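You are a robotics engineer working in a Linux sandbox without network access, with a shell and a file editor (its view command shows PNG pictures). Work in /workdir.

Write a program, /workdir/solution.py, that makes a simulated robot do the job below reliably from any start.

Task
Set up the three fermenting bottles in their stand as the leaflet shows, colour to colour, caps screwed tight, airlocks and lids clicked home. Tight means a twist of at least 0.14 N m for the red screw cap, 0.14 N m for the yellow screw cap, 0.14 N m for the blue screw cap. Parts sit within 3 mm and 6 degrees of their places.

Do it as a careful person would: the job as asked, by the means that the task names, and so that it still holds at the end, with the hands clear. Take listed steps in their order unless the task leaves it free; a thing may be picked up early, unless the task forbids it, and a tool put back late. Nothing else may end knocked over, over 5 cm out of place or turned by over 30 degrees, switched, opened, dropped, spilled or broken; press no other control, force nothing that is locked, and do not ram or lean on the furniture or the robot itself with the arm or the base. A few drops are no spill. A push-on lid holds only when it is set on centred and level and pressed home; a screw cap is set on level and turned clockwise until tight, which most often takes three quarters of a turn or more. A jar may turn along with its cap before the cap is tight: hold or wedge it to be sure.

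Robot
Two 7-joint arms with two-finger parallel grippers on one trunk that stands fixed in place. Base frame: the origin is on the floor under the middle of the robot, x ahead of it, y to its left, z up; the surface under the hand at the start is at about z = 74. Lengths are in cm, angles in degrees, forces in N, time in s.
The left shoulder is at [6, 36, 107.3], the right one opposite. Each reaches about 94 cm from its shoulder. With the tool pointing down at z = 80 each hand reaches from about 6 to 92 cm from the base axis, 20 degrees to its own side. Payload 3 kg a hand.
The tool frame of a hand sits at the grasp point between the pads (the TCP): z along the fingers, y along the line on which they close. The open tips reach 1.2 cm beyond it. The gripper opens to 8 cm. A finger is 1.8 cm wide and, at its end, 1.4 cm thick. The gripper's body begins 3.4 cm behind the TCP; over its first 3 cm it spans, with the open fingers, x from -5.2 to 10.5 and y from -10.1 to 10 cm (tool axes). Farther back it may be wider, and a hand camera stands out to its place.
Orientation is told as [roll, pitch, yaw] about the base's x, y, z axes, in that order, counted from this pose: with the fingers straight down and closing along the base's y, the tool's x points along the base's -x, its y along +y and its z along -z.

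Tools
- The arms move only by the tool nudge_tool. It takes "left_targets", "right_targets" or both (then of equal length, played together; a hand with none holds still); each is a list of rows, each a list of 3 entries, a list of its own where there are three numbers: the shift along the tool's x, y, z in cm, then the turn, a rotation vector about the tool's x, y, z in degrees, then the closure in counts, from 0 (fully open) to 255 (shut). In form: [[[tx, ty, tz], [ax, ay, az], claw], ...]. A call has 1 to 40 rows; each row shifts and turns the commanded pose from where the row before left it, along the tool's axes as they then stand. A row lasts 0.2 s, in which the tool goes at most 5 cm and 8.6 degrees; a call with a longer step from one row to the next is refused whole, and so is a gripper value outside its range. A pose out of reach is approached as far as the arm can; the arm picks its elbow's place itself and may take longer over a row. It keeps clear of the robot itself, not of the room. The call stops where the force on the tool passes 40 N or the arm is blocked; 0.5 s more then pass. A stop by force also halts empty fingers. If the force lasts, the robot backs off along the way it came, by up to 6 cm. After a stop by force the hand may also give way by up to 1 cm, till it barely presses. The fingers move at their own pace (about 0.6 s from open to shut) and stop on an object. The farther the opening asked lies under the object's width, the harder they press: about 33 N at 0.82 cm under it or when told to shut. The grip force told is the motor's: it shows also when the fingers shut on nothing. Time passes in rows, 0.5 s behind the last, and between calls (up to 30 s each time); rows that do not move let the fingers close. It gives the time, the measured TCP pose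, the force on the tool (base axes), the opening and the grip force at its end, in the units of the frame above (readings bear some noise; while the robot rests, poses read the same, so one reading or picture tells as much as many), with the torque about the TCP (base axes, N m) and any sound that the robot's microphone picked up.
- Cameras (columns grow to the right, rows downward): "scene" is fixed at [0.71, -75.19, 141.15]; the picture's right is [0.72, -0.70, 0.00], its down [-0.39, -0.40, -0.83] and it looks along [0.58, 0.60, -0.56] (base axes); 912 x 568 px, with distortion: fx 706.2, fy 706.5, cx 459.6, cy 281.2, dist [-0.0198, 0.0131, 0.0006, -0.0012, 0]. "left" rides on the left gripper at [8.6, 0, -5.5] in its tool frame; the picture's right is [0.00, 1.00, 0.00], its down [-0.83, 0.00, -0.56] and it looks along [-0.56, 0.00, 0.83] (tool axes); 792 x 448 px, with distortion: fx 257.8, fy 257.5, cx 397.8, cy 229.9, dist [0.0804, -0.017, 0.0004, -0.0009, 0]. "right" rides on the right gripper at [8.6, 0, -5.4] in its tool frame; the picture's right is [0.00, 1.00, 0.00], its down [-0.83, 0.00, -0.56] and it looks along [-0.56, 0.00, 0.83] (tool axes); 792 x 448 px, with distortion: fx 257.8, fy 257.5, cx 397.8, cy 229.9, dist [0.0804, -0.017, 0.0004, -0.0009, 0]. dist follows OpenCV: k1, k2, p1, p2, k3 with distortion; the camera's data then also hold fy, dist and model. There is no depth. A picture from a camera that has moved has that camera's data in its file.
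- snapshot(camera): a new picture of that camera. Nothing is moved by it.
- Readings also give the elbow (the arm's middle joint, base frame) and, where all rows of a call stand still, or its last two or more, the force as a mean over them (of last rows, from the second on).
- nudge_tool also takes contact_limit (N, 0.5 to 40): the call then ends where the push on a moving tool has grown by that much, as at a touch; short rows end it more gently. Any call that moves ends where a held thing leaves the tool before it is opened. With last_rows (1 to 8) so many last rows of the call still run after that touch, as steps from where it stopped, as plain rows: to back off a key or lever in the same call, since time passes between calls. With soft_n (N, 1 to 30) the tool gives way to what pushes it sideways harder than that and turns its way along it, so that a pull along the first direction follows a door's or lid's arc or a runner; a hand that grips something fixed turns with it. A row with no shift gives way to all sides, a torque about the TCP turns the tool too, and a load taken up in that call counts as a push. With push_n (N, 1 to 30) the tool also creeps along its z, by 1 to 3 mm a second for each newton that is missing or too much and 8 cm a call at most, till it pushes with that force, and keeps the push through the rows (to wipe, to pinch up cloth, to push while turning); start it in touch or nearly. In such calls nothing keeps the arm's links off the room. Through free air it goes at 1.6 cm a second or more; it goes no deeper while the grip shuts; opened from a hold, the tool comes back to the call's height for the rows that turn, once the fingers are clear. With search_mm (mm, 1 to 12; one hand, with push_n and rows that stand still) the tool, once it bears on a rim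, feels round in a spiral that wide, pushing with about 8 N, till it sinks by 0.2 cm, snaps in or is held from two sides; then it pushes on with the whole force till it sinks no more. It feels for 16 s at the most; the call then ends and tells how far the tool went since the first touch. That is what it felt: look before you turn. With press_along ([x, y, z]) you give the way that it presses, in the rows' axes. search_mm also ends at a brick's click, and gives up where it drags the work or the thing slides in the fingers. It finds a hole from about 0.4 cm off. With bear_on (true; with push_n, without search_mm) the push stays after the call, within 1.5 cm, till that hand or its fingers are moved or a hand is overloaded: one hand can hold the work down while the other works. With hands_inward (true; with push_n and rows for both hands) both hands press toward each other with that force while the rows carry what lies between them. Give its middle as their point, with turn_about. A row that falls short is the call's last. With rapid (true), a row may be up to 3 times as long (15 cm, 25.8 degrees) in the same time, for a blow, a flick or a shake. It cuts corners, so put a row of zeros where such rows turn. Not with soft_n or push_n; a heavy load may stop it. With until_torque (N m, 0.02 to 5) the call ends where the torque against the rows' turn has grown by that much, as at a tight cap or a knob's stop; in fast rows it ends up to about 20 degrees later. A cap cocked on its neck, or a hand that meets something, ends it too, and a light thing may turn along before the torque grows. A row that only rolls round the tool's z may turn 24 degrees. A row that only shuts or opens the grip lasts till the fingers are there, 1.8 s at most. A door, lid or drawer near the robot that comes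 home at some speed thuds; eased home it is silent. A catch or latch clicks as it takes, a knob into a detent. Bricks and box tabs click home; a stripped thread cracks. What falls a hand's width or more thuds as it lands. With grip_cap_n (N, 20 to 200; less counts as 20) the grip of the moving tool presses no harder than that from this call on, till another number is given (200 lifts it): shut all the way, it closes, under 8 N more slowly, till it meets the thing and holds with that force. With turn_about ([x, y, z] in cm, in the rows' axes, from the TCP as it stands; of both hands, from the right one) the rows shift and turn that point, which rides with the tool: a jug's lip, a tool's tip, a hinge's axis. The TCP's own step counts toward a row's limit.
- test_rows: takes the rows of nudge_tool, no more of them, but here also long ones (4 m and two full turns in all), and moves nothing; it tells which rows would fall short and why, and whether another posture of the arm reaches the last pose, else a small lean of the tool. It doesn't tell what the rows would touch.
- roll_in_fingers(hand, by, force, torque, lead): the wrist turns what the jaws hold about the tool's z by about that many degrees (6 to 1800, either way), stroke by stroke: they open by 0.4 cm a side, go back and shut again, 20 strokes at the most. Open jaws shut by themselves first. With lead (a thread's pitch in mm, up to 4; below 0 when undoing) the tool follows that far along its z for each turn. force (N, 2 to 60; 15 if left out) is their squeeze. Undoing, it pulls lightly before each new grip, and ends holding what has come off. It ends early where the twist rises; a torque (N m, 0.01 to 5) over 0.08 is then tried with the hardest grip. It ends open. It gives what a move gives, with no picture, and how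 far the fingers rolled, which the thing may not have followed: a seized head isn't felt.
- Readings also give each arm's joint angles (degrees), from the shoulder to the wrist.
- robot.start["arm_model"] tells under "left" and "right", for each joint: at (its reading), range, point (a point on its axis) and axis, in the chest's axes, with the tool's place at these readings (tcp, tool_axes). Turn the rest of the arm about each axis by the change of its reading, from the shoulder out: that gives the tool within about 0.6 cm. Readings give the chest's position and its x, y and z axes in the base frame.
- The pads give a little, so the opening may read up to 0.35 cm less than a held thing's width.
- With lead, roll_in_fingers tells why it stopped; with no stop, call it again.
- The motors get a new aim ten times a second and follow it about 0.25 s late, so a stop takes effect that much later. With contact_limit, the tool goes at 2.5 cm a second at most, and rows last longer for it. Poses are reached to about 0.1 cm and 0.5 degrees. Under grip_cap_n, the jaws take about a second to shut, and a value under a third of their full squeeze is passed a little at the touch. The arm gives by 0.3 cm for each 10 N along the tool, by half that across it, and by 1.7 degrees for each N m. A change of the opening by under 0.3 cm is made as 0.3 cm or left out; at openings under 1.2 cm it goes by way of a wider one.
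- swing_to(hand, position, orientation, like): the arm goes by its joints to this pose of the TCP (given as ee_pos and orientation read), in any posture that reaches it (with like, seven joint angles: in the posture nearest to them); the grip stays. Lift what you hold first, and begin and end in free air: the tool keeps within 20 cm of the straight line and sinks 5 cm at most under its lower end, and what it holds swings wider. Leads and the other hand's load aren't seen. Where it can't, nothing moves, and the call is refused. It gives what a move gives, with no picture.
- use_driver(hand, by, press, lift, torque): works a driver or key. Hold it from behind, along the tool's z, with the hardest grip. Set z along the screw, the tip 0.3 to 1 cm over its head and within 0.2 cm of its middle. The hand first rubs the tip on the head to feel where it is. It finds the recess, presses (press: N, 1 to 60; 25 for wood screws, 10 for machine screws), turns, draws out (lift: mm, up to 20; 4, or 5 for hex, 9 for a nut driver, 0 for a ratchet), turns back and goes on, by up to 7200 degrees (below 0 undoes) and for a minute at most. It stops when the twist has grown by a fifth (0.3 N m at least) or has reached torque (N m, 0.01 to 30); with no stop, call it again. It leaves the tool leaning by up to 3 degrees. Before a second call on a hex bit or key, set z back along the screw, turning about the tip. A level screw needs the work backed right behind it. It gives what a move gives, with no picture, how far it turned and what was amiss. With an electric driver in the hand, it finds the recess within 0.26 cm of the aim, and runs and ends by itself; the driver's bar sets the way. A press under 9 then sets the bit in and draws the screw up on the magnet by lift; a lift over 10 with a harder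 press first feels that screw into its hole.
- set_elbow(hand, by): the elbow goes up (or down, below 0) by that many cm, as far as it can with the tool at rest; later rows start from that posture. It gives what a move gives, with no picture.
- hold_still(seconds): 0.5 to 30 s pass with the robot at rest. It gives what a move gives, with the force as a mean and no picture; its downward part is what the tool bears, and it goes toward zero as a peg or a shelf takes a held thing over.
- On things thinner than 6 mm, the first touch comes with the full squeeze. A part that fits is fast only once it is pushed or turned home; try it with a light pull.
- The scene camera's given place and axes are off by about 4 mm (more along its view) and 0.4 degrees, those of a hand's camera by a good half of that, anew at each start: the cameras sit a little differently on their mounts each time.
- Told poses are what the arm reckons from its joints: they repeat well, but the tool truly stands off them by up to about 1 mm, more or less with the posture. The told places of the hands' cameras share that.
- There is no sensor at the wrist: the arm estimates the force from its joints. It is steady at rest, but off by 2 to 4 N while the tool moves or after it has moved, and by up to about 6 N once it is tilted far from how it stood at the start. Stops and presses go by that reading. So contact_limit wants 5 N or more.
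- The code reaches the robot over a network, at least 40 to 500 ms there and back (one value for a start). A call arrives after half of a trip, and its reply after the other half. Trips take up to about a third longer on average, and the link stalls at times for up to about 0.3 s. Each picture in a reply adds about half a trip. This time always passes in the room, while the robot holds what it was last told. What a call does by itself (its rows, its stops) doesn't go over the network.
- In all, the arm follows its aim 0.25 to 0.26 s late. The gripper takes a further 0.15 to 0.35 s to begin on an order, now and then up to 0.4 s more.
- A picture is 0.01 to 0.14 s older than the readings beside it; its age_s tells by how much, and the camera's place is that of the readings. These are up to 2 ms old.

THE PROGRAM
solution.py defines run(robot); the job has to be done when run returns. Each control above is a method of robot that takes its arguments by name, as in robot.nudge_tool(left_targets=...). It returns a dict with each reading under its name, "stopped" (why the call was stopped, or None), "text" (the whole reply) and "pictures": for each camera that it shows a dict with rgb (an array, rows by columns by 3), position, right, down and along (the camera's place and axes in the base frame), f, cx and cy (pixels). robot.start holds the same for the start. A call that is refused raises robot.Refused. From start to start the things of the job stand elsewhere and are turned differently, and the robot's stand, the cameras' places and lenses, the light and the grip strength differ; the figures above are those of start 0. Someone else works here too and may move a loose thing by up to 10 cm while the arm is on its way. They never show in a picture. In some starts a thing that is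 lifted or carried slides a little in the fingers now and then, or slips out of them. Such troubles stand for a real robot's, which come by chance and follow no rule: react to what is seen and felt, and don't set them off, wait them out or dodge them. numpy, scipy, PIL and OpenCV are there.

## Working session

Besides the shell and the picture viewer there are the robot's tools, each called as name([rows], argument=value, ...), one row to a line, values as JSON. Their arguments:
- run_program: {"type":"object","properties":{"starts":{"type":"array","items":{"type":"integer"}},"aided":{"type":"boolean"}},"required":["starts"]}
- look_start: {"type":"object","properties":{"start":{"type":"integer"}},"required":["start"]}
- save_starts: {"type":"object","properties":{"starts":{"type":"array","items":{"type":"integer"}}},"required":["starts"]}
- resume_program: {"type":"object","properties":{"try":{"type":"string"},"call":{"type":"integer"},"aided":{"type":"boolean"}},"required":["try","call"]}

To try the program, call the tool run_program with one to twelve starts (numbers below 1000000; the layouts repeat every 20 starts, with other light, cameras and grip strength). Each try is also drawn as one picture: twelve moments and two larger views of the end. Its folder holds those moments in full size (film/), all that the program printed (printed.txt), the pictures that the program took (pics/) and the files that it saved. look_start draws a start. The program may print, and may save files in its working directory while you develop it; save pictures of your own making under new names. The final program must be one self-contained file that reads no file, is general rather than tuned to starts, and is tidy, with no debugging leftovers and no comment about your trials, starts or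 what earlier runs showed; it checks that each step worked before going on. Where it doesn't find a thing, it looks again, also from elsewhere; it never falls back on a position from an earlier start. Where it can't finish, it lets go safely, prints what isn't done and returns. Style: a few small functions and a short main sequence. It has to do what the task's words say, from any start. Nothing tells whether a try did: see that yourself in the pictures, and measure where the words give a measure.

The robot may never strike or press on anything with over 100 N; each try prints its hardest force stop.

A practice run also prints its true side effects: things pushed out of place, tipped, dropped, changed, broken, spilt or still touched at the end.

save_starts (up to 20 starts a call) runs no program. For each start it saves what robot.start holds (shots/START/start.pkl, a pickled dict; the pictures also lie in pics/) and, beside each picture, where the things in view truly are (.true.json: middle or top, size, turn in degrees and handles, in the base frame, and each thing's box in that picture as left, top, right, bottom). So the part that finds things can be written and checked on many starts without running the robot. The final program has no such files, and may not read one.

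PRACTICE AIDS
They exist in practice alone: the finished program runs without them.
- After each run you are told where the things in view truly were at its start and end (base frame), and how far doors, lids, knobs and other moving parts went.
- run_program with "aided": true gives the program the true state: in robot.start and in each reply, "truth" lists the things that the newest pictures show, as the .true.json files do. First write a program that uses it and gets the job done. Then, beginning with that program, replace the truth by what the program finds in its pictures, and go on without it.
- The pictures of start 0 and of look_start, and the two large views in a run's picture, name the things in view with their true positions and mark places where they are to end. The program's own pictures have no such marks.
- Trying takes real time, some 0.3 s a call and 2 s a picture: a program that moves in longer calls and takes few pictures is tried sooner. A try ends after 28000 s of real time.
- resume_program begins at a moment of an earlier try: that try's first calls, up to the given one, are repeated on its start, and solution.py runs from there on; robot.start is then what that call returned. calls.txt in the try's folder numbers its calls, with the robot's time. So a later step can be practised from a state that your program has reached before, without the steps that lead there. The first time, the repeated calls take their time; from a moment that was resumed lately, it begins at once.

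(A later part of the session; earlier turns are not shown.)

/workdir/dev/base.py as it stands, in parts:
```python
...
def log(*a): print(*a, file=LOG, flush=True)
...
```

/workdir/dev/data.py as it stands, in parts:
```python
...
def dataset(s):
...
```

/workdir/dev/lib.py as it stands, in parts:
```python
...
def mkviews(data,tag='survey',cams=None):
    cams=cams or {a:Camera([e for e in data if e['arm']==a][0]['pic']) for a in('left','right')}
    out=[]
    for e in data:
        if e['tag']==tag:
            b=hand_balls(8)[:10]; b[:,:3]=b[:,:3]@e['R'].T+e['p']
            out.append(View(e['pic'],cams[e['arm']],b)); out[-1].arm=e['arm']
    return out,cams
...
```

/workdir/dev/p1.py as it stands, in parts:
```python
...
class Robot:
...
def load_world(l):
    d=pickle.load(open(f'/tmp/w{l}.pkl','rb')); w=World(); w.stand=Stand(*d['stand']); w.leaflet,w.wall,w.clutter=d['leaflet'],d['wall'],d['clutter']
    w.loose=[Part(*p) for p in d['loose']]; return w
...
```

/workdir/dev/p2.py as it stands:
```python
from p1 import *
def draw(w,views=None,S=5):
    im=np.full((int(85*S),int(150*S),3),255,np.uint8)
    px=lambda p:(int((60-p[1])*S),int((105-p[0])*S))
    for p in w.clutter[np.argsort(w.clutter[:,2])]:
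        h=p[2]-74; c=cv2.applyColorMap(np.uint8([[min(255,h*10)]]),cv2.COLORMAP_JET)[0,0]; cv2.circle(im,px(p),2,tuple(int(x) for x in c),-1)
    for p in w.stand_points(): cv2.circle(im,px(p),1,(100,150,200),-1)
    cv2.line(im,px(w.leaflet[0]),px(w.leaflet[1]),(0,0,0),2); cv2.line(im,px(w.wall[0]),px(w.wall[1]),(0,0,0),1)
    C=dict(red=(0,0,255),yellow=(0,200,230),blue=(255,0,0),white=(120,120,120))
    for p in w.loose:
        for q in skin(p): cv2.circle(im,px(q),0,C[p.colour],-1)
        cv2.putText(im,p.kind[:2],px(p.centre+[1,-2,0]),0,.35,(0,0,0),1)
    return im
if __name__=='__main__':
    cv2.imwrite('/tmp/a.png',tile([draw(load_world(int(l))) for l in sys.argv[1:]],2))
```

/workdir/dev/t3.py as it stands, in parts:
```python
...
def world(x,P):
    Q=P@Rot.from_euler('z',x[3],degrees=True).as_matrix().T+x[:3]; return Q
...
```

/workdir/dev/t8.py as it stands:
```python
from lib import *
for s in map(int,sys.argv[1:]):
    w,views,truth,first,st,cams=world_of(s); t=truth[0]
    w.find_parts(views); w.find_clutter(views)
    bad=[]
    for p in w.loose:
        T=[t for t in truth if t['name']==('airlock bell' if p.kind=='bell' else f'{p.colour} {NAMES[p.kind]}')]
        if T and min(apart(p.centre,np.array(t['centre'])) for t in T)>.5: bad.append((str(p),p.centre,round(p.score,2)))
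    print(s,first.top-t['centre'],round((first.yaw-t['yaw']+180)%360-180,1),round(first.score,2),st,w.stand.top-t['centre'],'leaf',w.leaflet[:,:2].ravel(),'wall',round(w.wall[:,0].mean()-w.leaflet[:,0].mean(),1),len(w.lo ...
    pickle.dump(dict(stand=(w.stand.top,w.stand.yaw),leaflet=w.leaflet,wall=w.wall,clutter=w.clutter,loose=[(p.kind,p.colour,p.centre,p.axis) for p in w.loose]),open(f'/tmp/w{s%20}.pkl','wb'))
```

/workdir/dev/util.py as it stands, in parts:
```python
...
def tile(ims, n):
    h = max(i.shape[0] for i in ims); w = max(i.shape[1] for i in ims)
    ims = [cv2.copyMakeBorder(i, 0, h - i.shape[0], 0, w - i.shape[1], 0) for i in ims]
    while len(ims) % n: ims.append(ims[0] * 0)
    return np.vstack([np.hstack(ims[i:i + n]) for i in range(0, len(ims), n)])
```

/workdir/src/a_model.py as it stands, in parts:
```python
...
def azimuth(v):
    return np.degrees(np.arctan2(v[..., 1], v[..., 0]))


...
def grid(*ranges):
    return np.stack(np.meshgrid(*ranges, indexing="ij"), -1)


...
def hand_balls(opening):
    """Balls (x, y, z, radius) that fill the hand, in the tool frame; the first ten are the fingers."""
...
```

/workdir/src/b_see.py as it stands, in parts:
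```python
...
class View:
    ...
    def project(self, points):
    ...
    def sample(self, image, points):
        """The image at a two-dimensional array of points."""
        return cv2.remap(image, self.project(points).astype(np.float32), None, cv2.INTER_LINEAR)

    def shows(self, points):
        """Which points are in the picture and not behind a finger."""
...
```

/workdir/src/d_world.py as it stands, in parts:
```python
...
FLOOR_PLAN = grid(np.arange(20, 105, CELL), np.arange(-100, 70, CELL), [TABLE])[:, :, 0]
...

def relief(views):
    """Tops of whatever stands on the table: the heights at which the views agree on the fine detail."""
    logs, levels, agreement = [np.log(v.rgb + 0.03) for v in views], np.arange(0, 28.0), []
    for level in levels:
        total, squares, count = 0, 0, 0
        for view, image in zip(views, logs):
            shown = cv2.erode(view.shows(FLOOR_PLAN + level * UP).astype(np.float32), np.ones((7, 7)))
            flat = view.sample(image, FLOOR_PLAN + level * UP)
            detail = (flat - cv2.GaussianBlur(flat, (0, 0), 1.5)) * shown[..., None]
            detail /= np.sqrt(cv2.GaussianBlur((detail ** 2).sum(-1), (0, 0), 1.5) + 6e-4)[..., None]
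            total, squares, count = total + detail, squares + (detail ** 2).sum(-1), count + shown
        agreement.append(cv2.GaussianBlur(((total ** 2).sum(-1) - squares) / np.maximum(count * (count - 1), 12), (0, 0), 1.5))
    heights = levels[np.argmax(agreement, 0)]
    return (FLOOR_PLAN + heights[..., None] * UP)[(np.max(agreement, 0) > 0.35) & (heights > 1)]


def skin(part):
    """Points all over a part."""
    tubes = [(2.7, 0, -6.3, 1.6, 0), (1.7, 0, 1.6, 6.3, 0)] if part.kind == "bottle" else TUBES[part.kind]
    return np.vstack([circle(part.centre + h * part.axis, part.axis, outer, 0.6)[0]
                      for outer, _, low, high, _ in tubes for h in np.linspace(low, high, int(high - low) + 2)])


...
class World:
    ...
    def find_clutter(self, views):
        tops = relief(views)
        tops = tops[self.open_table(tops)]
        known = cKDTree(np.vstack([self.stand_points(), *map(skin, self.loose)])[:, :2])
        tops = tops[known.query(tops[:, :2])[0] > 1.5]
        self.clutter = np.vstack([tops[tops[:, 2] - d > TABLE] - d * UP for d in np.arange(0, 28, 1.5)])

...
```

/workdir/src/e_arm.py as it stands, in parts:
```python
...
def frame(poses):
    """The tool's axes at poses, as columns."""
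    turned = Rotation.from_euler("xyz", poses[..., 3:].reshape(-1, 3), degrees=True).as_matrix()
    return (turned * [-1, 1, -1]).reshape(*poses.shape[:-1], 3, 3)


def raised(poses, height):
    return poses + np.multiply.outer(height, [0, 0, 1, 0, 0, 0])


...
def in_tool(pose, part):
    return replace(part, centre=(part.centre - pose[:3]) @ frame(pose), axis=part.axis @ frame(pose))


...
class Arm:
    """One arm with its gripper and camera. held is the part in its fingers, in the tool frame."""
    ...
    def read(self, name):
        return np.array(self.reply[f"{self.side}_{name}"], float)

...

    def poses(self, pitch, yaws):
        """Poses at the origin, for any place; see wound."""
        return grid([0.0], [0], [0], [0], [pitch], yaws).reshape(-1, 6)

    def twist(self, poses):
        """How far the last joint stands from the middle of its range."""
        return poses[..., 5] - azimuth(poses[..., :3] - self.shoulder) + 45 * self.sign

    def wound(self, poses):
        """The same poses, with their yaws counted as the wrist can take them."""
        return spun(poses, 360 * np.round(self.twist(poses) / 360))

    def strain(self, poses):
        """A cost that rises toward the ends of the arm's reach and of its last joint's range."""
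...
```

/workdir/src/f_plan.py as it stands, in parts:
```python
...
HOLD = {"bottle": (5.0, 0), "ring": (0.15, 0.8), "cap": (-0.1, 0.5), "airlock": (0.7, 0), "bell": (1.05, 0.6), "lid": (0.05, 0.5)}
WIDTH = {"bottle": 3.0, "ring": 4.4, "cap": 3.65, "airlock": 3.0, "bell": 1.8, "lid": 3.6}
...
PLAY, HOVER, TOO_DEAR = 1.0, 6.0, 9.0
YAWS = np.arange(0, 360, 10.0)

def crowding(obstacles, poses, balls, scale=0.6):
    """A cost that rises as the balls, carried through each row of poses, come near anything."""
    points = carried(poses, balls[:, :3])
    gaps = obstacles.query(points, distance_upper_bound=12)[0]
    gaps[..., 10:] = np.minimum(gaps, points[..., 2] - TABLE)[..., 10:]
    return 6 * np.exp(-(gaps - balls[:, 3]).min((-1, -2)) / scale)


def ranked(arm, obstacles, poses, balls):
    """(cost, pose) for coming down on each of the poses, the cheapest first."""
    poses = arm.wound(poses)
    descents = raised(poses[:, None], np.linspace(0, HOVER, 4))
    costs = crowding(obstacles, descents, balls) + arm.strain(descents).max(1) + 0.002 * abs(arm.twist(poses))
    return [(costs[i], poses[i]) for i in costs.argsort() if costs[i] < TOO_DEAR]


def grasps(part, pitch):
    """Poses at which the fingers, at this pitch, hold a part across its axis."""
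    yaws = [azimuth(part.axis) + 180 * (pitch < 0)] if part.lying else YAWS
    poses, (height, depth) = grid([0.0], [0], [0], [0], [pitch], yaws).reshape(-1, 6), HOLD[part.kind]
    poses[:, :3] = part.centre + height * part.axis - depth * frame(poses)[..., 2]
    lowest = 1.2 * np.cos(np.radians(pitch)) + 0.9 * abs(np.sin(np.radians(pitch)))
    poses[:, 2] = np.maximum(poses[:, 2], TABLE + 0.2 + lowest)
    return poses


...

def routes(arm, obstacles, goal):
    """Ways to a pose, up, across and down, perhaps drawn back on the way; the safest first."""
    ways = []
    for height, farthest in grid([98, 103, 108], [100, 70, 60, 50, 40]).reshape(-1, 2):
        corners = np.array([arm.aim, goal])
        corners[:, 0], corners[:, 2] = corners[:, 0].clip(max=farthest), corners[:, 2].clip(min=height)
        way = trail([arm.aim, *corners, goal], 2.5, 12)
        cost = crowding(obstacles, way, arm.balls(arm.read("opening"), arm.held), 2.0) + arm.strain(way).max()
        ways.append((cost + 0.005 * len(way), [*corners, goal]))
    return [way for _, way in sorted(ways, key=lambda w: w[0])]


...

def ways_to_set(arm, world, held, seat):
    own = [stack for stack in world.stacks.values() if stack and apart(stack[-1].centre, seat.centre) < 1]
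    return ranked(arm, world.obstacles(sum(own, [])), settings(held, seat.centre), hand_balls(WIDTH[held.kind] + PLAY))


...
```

View /tmp/a.png

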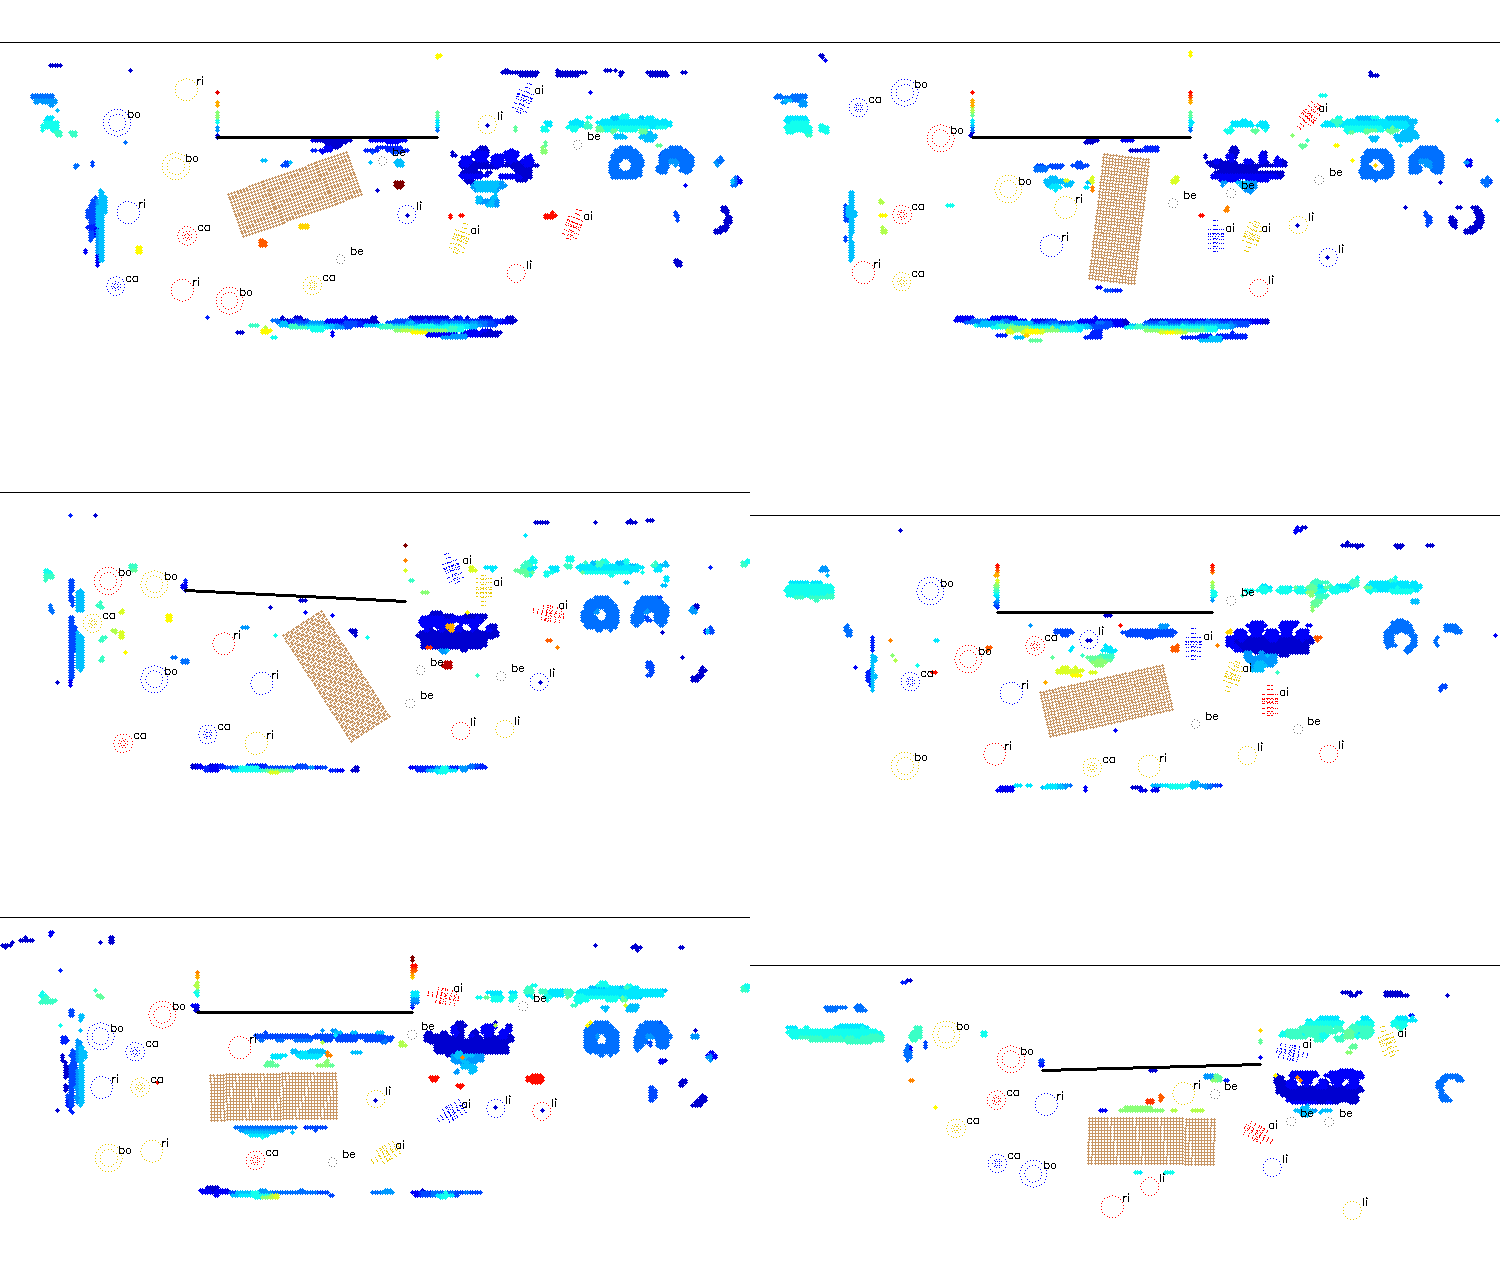

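```bash
cd /workdir/dev && cat > p3.py <<'EOF'
from p2 import *
def bare(views,thr=0.1):
    flats = np.array([np.where(v.shows(FLOOR_PLAN)[..., None], np.log(v.sample(v.rgb, FLOOR_PLAN) + 0.03), np.nan) for v in views])
    mosaic = np.nan_to_num(np.ma.median(np.ma.masked_invalid(flats), 0).filled(0))
    usual = cv2.medianBlur(np.clip(60*(mosaic+3.5),0,255).astype(np.uint8), 41)/60-3.5
    near = (abs(flats-usual).max(-1) < thr).sum(0)
    return mosaic, usual, near
ims=[]
for s in map(int,sys.argv[1:]):
    data,truth=dataset(s); views,cams=mkviews(data)
    m,u,n=bare(views,0.15)
    f=lambda a: cv2.resize(np.clip(a,0,255).astype(np.uint8)[::-1,::-1],None,fx=2,fy=2,interpolation=cv2.INTER_NEAREST)
    ims+= [f(np.exp(m)[...,::-1]*350), f(np.dstack([np.minimum(n,4)*60]*3))]
cv2.imwrite('/tmp/a.png',tile(ims,2))
EOF
python p3.py 20 23 34 37
```

```text
(no output)
```

View /tmp/a.png

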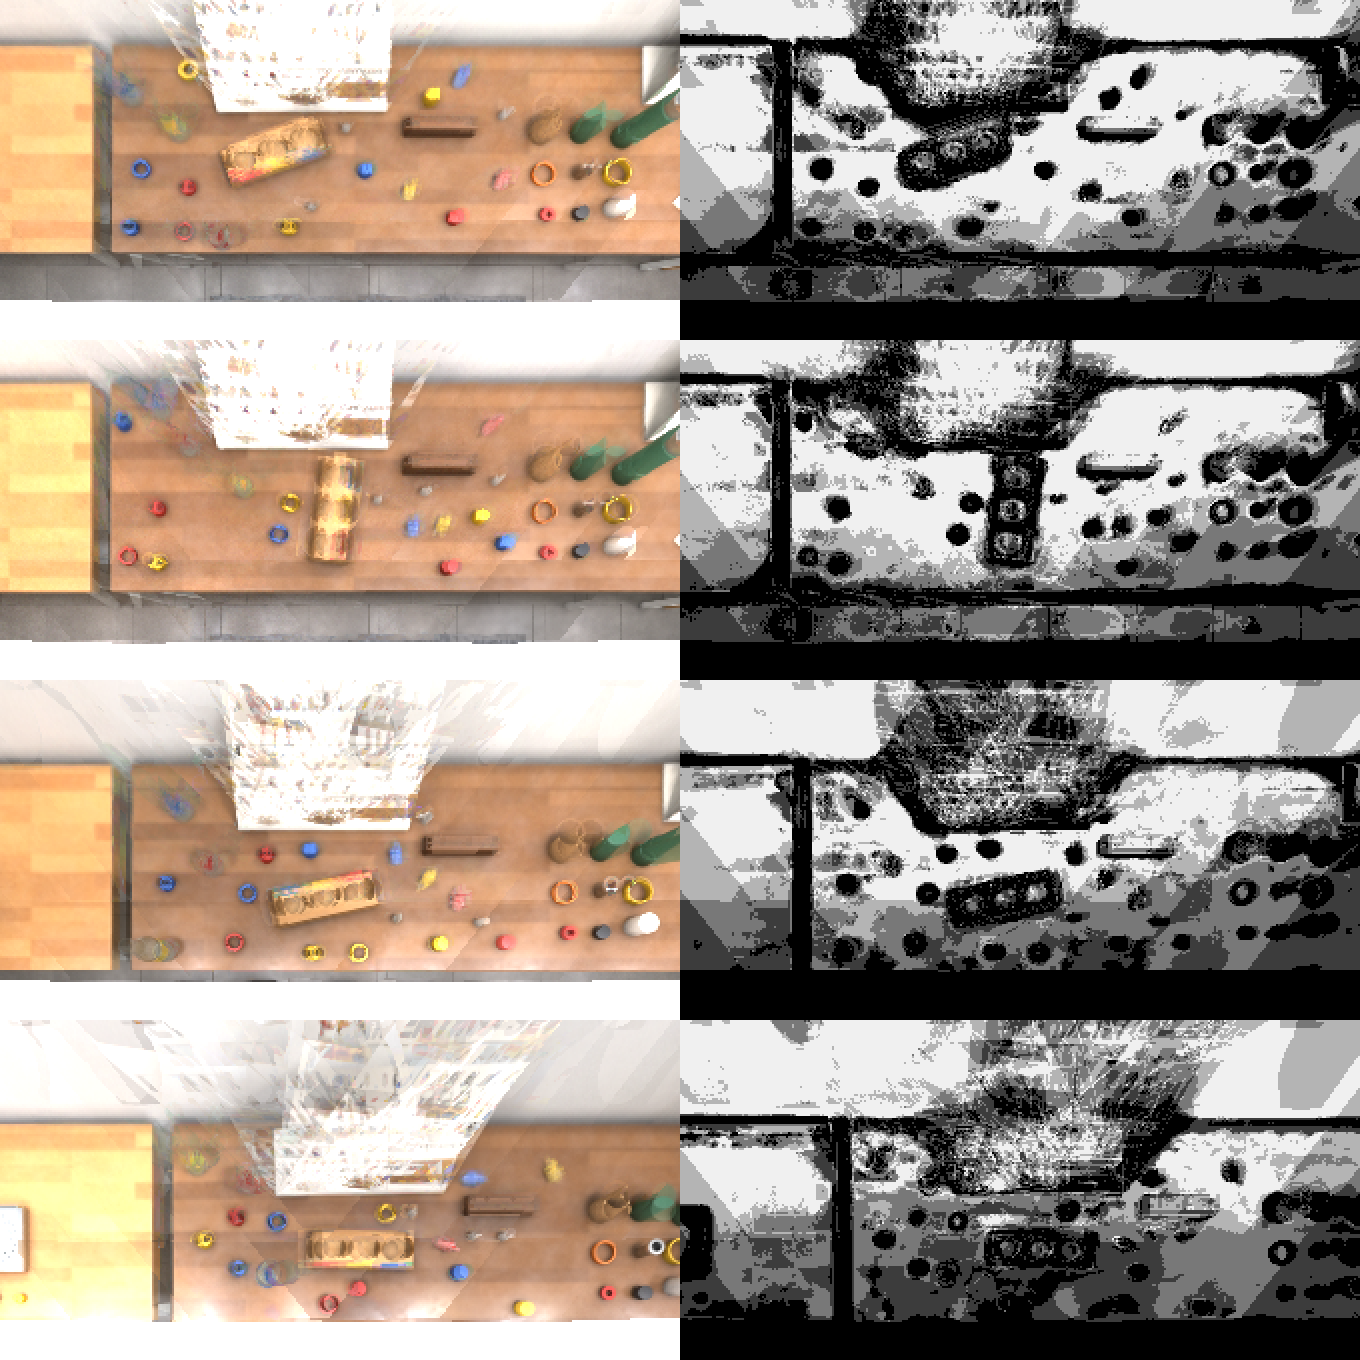

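```bash
cd /workdir && python - <<'EOF'
p='src/d_world.py'; s=open(p).read()
a=s.index('def relief'); b=s.index('def skin')
s=s[:a]+'''def agreement(views, points):
    """How well the views agree on the fine detail at a level array of points (0 to 1)."""
    total, squares, count = 0, 0, 0
    for view in views:
        shown = cv2.erode(view.shows(points).astype(np.float32), np.ones((7, 7)))
        flat = np.log(view.sample(view.rgb, points) + 0.03)
        detail = (flat - cv2.GaussianBlur(flat, (0, 0), 1.5)) * shown[..., None]
        detail /= np.sqrt(cv2.GaussianBlur((detail ** 2).sum(-1), (0, 0), 1.5) + 6e-4)[..., None]
        total, squares, count = total + detail, squares + (detail ** 2).sum(-1), count + shown
    return cv2.GaussianBlur(((total ** 2).sum(-1) - squares) / np.maximum(count * (count - 1), 12), (0, 0), 1.5)


def relief(views):
    """Points on whatever stands on the table: where the views agree better than elsewhere on the same rays."""
    space = FLOOR_PLAN + np.arange(28)[:, None, None, None] * UP
    scores = np.array([agreement(views, level) for level in space])
    likely = (scores > 0.3) & (scores == scores.max(0))
    points, scores, beaten = space[likely], scores[likely], 0
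    for view in views:
        shown, best = view.shows(points), np.zeros(view.rgb.shape[:2])
        columns, rows = view.project(points[shown]).astype(int).T
        np.maximum.at(best, (rows, columns), scores[shown])
        best = cv2.dilate(best, np.ones((3, 3)))
        beaten += np.bincount(np.flatnonzero(shown), best[rows, columns] > scores[shown] + 0.15, len(points))
    points = points[(beaten < 2) & (points[:, 2] > TABLE + 1)]
    return points[cKDTree(points).query_ball_point(points, 2.0, return_length=True) >= 20]


'''+s[b:]
open(p,'w').write(s)
EOF
export OMP_NUM_THREADS=1; cd dev; (python t8.py 20 23 24  > /tmp/o1.txt 2>&1 & python t8.py 34 38 37 > /tmp/o2.txt 2>&1; wait); cat /tmp/o1.txt | cut -c1-150; python p2.py 0 3 4 14 18 17
```

```text
20 [-0.35 -0.11  1.5 ] -0.5 0.85 [0.98, 0.97] [-0.1   0.08  1.5 ] leaf [ 77.5 -27.5  77.5  16.5] wall 19.0 18 0.76 0
23 [0.02 0.1  1.5 ] 0.2 0.83 [0.97, 0.98] [-0.15 -0.05  1.5 ] leaf [ 77.5 -28.   77.5  15.5] wall 19.0 18 0.75 0
24 [0.04 0.11 1.5 ] -0.2 0.64 [0.98, 0.96] [0.04 0.14 1.5 ] leaf [ 69.8 -21.   72.   23. ] wall 20.6 18 0.82 0
```

View /tmp/a.png

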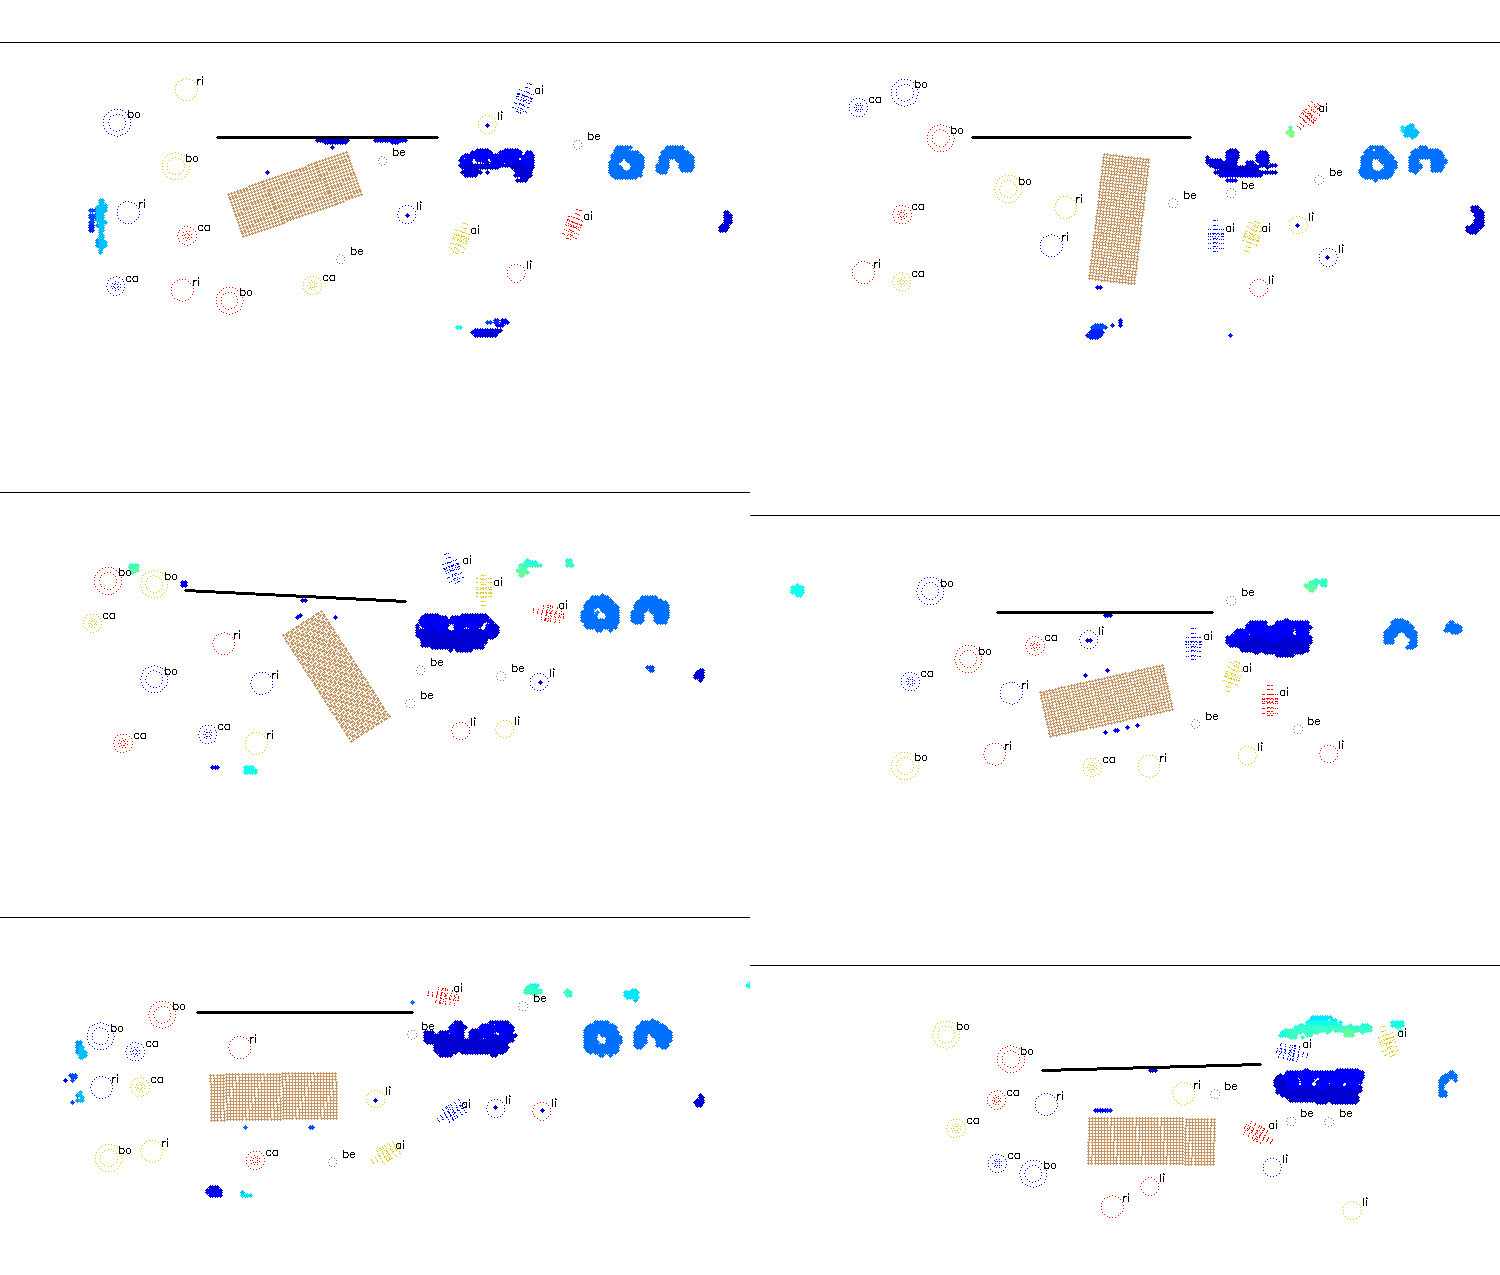

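```bash
cd /workdir && python - <<'EOF'
p='src/d_world.py'; s=open(p).read()
s=s.replace('''    return points[cKDTree(points).query_ball_point(points, 2.0, return_length=True) >= 20]
''','''    squat = points * [1, 1, 0.25]
    return points[cKDTree(squat).query_ball_point(squat, 1.2, return_length=True) >= 18]
''')
s=s.replace("tops = tops[known.query(tops[:, :2])[0] > 1.5]","tops = tops[known.query(tops[:, :2])[0] > 2]")
open(p,'w').write(s)
EOF
export OMP_NUM_THREADS=1; cd dev; (python t8.py 20 21 22 23 24 25 26 27 28 29 > /tmp/o1.txt 2>&1 & python t8.py 30 31 32 33 34 35 36 37 38 39 > /tmp/o2.txt 2>&1; wait); (python p1.py 0 1 2 3 4 5 6 7 8 9 > /tmp/o1.txt 2>&1 & python p1.py 10 11 12 13 14 15 16 17 18 19 > /tmp/o2.txt 2>&1; wait); cat /tmp/o1.txt /tmp/o2.txt
```

```text
0 14 yellow ring [87. 23.] l 1.7+0.2 p-24; red airlock [ 60. -55.] r 0.2+0.1 p-18; white bell [ 73. -17.] r 1.7+0.0 p-24
1 14 blue ring [68.  9.] l 5.0+0.0 p12; yellow airlock [ 54. -16.] r 7.0+0.2 p25; NONE red airlock [ 65.44 -14.62  75.5 ]; blue airlock [ 72. -43.] r 2.4+0.0 p45
2 14 NONE red airlock [ 75.11 -24.25  75.5 ]; white bell [69. -7.] r 0.4+0.1 p-24
3 12 NONE red airlock [ 81.74 -51.79  75.5 ]
4 14 NONE yellow airlock [ 71.87 -36.76  75.5 ]; NONE red airlock [ 67.32 -49.71  75.5 ]; blue airlock [ 76. -30.] r 2.3+0.0 p45
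5 14 red airlock [ 68. -65.] r 0.8+0.3 p-18; NONE blue airlock [ 54.32 -30.94  75.5 ]
6 14 yellow airlock [70. -6.] r 6.4+0.1 p25; NONE red airlock [ 78.88 -51.42  75.5 ]
7 12 NONE yellow airlock [ 66.97 -20.91  75.5 ]; NONE red airlock [ 66.88 -33.7   75.5 ]; NONE blue airlock [ 74.97 -45.46  75.5 ]
8 12 yellow bottle [87. 16.] l 0.1+0.0 p-36; red airlock [ 63. -60.] r 0.4+0.1 p-18; NONE blue airlock [ 87.03 -47.91  75.5 ]
9 13 yellow ring [71. -5.] l 2.8+0.1 p12; yellow airlock [ 53. -21.] r 0.1+0.3 p-18; NONE red airlock [ 81.53 -40.75  75.5 ]
10 13 yellow airlock [ 63. -45.] r 0.7+0.9 p-18; blue airlock [ 61. -15.] r 0.4+0.1 p-18
11 13 yellow airlock [ 52. -32.] r 6.4+0.1 p25; blue airlock [ 82. -39.] r 0.6+0.2 p-18
12 14 NONE red airlock [ 79.75 -40.64  75.5 ]; blue airlock [ 60. -17.] r 2.1+0.1 p-18
13 13 yellow airlock [ 50. -46.] r 0.1+0.1 p-18; red airlock [ 58. -43.] r 2.5+0.0 p-25; blue airlock [ 72. -33.] r 0.8+0.3 p-18
14 12 yellow airlock [ 55. -37.] r 2.2+0.2 p25; red airlock [ 50. -44.] r 0.5+0.3 p-18; blue airlock [ 61. -29.] r 3.8+0.2 p25; white bell [ 70. -36.] r 0.7+0.0 p-24; blue lid [62. -8.] l 1.5+0.0 p0
15 12 yellow airlock [ 74. -38.] r 1.8+0.2 p25; NONE blue airlock [ 63.95 -42.09  75.5 ]; NONE red lid [ 67.72 -11.81  75.  ]
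16 14 yellow ring [68.  4.] l 8.7+0.1 p12; red airlock [ 75. -25.] r 7.3+0.3 p35
17 12 yellow ring [ 56. -27.] r 7.9+0.1 p12; yellow airlock [ 67. -67.] r 0.5+0.4 p-18; NONE blue airlock [ 64.41 -48.4   75.5 ]
18 12 red airlock [ 76. -29.] r 0.6+0.1 p-18; white bell [ 74. -45.] r 0.7+0.1 p24
19 14 blue airlock [ 45. -56.] r 0.1+0.1 p-18
```

```bash
cd /workdir && python - <<'EOF'
p='src/f_plan.py'; s=open(p).read()
a=s.index('def grasps'); 
s=s[:a]+'''def posed(pitch, yaws):
    return grid([0.0], [0], [0], [0], [pitch], yaws).reshape(-1, 6)


def grasps(part, pitch):
    """Poses at which the fingers, at this pitch, hold a part across its axis."""
    poses, (height, depth) = posed(pitch, azimuth(part.axis) + [0, 180] if part.lying else YAWS), HOLD[part.kind]
    poses[:, :3] = part.centre + height * part.axis - depth * frame(poses)[..., 2]
    lowest = 1.2 * np.cos(np.radians(pitch)) + 0.9 * abs(np.sin(np.radians(pitch)))
    poses[:, 2] = np.maximum(poses[:, 2], TABLE + 0.2 + lowest)
    return poses


def upright_pitch(held):
    return np.degrees(np.arctan2(held.axis[0], -held.axis[2]))


def settings(held, centre, pitch, yaws=YAWS):
    """Poses that bring a held part's middle to a place."""
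    poses = posed(pitch, yaws)
    poses[:, :3] = centre - frame(poses) @ held.centre
    return poses


'''+s[s.index('def routes'):s.index('def ways_to_set')]+'''def ways_to_grasp(arms, world, part):
    """(arm, ranked grasps) for each way in which the part can sit in the fingers."""
    obstacles, balls = world.obstacles([part]), hand_balls(WIDTH[part.kind] + PLAY)
    groups = [grasps(part, pitch) for pitch in PITCHES]
    groups = [g[i:i + 1] for g in groups for i in (0, 1)] if part.lying else groups
    return [(arm, picks) for arm in arms for group in groups if (picks := ranked(arm, obstacles, group, balls))]


def ways_to_seat(arm, obstacles, held, seat):
    pitch, balls = upright_pitch(held), hand_balls(WIDTH[held.kind] + PLAY)
    return ranked(arm, obstacles, settings(held, seat.centre, pitch), balls) if abs(pitch) < 80 else []


def plans(arms, world, part, colour):
    """(cost, arm, ranked grasps, ranked poses on the seat) for mounting a part, the cheapest first."""
    obstacles, seat, found = world.obstacles(world.stacks[colour]), world.seat(part.kind, colour), []
    for arm, picks in ways_to_grasp(arms, world, part):
        if puts := ways_to_seat(arm, obstacles, in_tool(picks[0][1], part), seat):
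            found.append((picks[0][0] + puts[0][0], arm, picks, puts))
    return sorted(found, key=lambda plan: plan[0])


'''
s=s.replace('''    costs = crowding(obstacles, descents, balls) + arm.strain(descents).max(1) + 0.002 * abs(arm.twist(poses))
''','''    costs = crowding(obstacles, descents, balls) + arm.strain(descents).max(1)
    costs += 0.002 * abs(arm.twist(poses)) + 0.012 * abs(poses[:, 4])
''')
s=s.replace("YAWS = np.arange(0, 360, 10.0)","YAWS, PITCHES = np.arange(0, 360, 10.0), (-36, -26, -20, -12, 0, 12, 20, 28, 36, 46)")
s=s.replace("azimuth(part.axis) + [0, 180]","azimuth(part.axis) + np.array([0, 180])")
open(p,'w').write(s)
p='src/e_arm.py'; s=open(p).read()
a=s.index('    def poses(self'); b=s.index('    def twist')
s=s[:a]+s[b:]
open(p,'w').write(s)
EOF
cat > dev/p4.py <<'EOF'
from p1 import *
for l in map(int,sys.argv[1:]):
    w=load_world(l); r=Robot(l); arms=[Arm(r,s) for s in('left','right')]
    for kind in STEPS[:3]:
        for c in COLOURS: w.stacks[c].append(w.seat(kind,c))
    w.loose=[p for p in w.loose if p.kind in STEPS[3:]]
    for part in w.loose:
        if part.kind!='airlock': continue
        P=plans(arms,w,part,part.colour)
        if P and P[0][0]<3.5: continue
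        G=sorted(ways_to_grasp(arms,w,part),key=lambda g:g[1][0][0])
        ob=w.obstacles([part]); s=''
        for pitch,i in((20,0),(-20,1)):
            a=arms[1]; g=a.wound(grasps(part,pitch))[i:i+1]; d=raised(g[:,None],np.linspace(0,6,4))
            s+=f' | p{pitch} crowd {crowding(ob,d,hand_balls(4))[0]:.1f} strain {a.strain(d).max():.1f} tw {a.twist(g)[0]:.0f}'
        print(l,part,part.centre[:2].round(),'az',azimuth(part.axis).round(),'direct',round(P[0][0],1) if P else None,'any',(round(G[0][1][0][0],1),G[0][1][0][1][4]) if G else None,s)
EOF
export OMP_NUM_THREADS=1; cd dev; (python p4.py 0 1 2 3 4 5 6 7 8 9 > /tmp/o1.txt 2>&1 & python p4.py 10 11 12 13 14 15 16 17 18 19 > /tmp/o2.txt 2>&1; wait); cat /tmp/o1.txt /tmp/o2.txt | sed 's/np.float64//g'
```

```text
1 blue airlock [ 72. -43.] az 160.0 direct 3.6 any ((3.0), (36.0))  | p20 crowd 4.4 strain 0.1 tw 121 | p-20 crowd 4.4 strain 0.0 tw -59
1 red airlock [ 65. -15.] az 80.0 direct None any None  | p20 crowd 24.2 strain 0.0 tw 15 | p-20 crowd 24.2 strain 4.6 tw -165
2 red airlock [ 75. -24.] az -20.0 direct None any None  | p20 crowd 270.3 strain 0.4 tw -74 | p-20 crowd 270.3 strain 0.4 tw 106
3 red airlock [ 82. -52.] az -40.0 direct None any ((0.4), (12.0))  | p20 crowd 0.1 strain 173.8 tw -73 | p-20 crowd 0.8 strain 173.8 tw 107
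4 blue airlock [ 76. -30.] az -160.0 direct 4.5 any ((3.8), (36.0))  | p20 crowd 4.8 strain 1.0 tw 151 | p-20 crowd 23.7 strain 0.0 tw -29
4 yellow airlock [ 72. -37.] az 0.0 direct None any ((0.9), (-12.0))  | p20 crowd 334.2 strain 0.0 tw -44 | p-20 crowd 334.2 strain 0.3 tw 136
4 red airlock [ 67. -50.] az -100.0 direct 5.8 any ((1.0), (20.0))  | p20 crowd 8.3 strain 0.2 tw -132 | p-20 crowd 180.6 strain 0.0 tw 48
5 blue airlock [ 54. -31.] az 60.0 direct None any None  | p20 crowd 104.1 strain 0.0 tw 8 | p-20 crowd 104.1 strain 8.6 tw -172
6 red airlock [ 79. -51.] az 0.0 direct 3.7 any ((0.2), (0.0))  | p20 crowd 0.0 strain 30.1 tw -33 | p-20 crowd 0.2 strain 30.9 tw 147
7 blue airlock [ 75. -45.] az 80.0 direct None any ((1.0), (0.0))  | p20 crowd 392.8 strain 0.0 tw 42 | p-20 crowd 392.8 strain 0.3 tw -138
7 yellow airlock [ 67. -21.] az -100.0 direct None any None  | p20 crowd 311.5 strain 2.3 tw -158 | p-20 crowd 311.5 strain 0.0 tw 22
7 red airlock [ 67. -34.] az 80.0 direct None any None  | p20 crowd 245.5 strain 0.0 tw 32 | p-20 crowd 245.5 strain 0.8 tw -148
8 blue airlock [ 87. -48.] az -80.0 direct None any None  | p20 crowd 53.6 strain 206.3 tw -116 | p-20 crowd 53.6 strain 206.3 tw 64
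9 red airlock [ 82. -41.] az -40.0 direct 4.9 any ((0.4), (12.0))  | p20 crowd 0.2 strain 27.2 tw -81 | p-20 crowd 1.1 strain 27.2 tw 99
11 yellow airlock [ 52. -32.] az 0.0 direct 7.0 any ((1.9), (-26.0))  | p20 crowd 6.1 strain 0.0 tw -50 | p-20 crowd 6.1 strain 0.1 tw 130
13 red airlock [ 58. -43.] az -120.0 direct 3.6 any ((2.8), (-20.0))  | p20 crowd 2.5 strain 2.0 tw -157 | p-20 crowd 2.5 strain 0.0 tw 23
15 blue airlock [ 64. -42.] az -100.0 direct None any ((4.5), (20.0))  | p20 crowd 11.0 strain 0.3 tw -138 | p-20 crowd 11.0 strain 0.0 tw 42
17 blue airlock [ 64. -48.] az 80.0 direct None any None  | p20 crowd 917.0 strain 0.0 tw 46 | p-20 crowd 917.0 strain 0.2 tw -134
```

```bash
cd /workdir/dev && python p2.py 1 2 5 7 8 17
```

```text
(no output)
```

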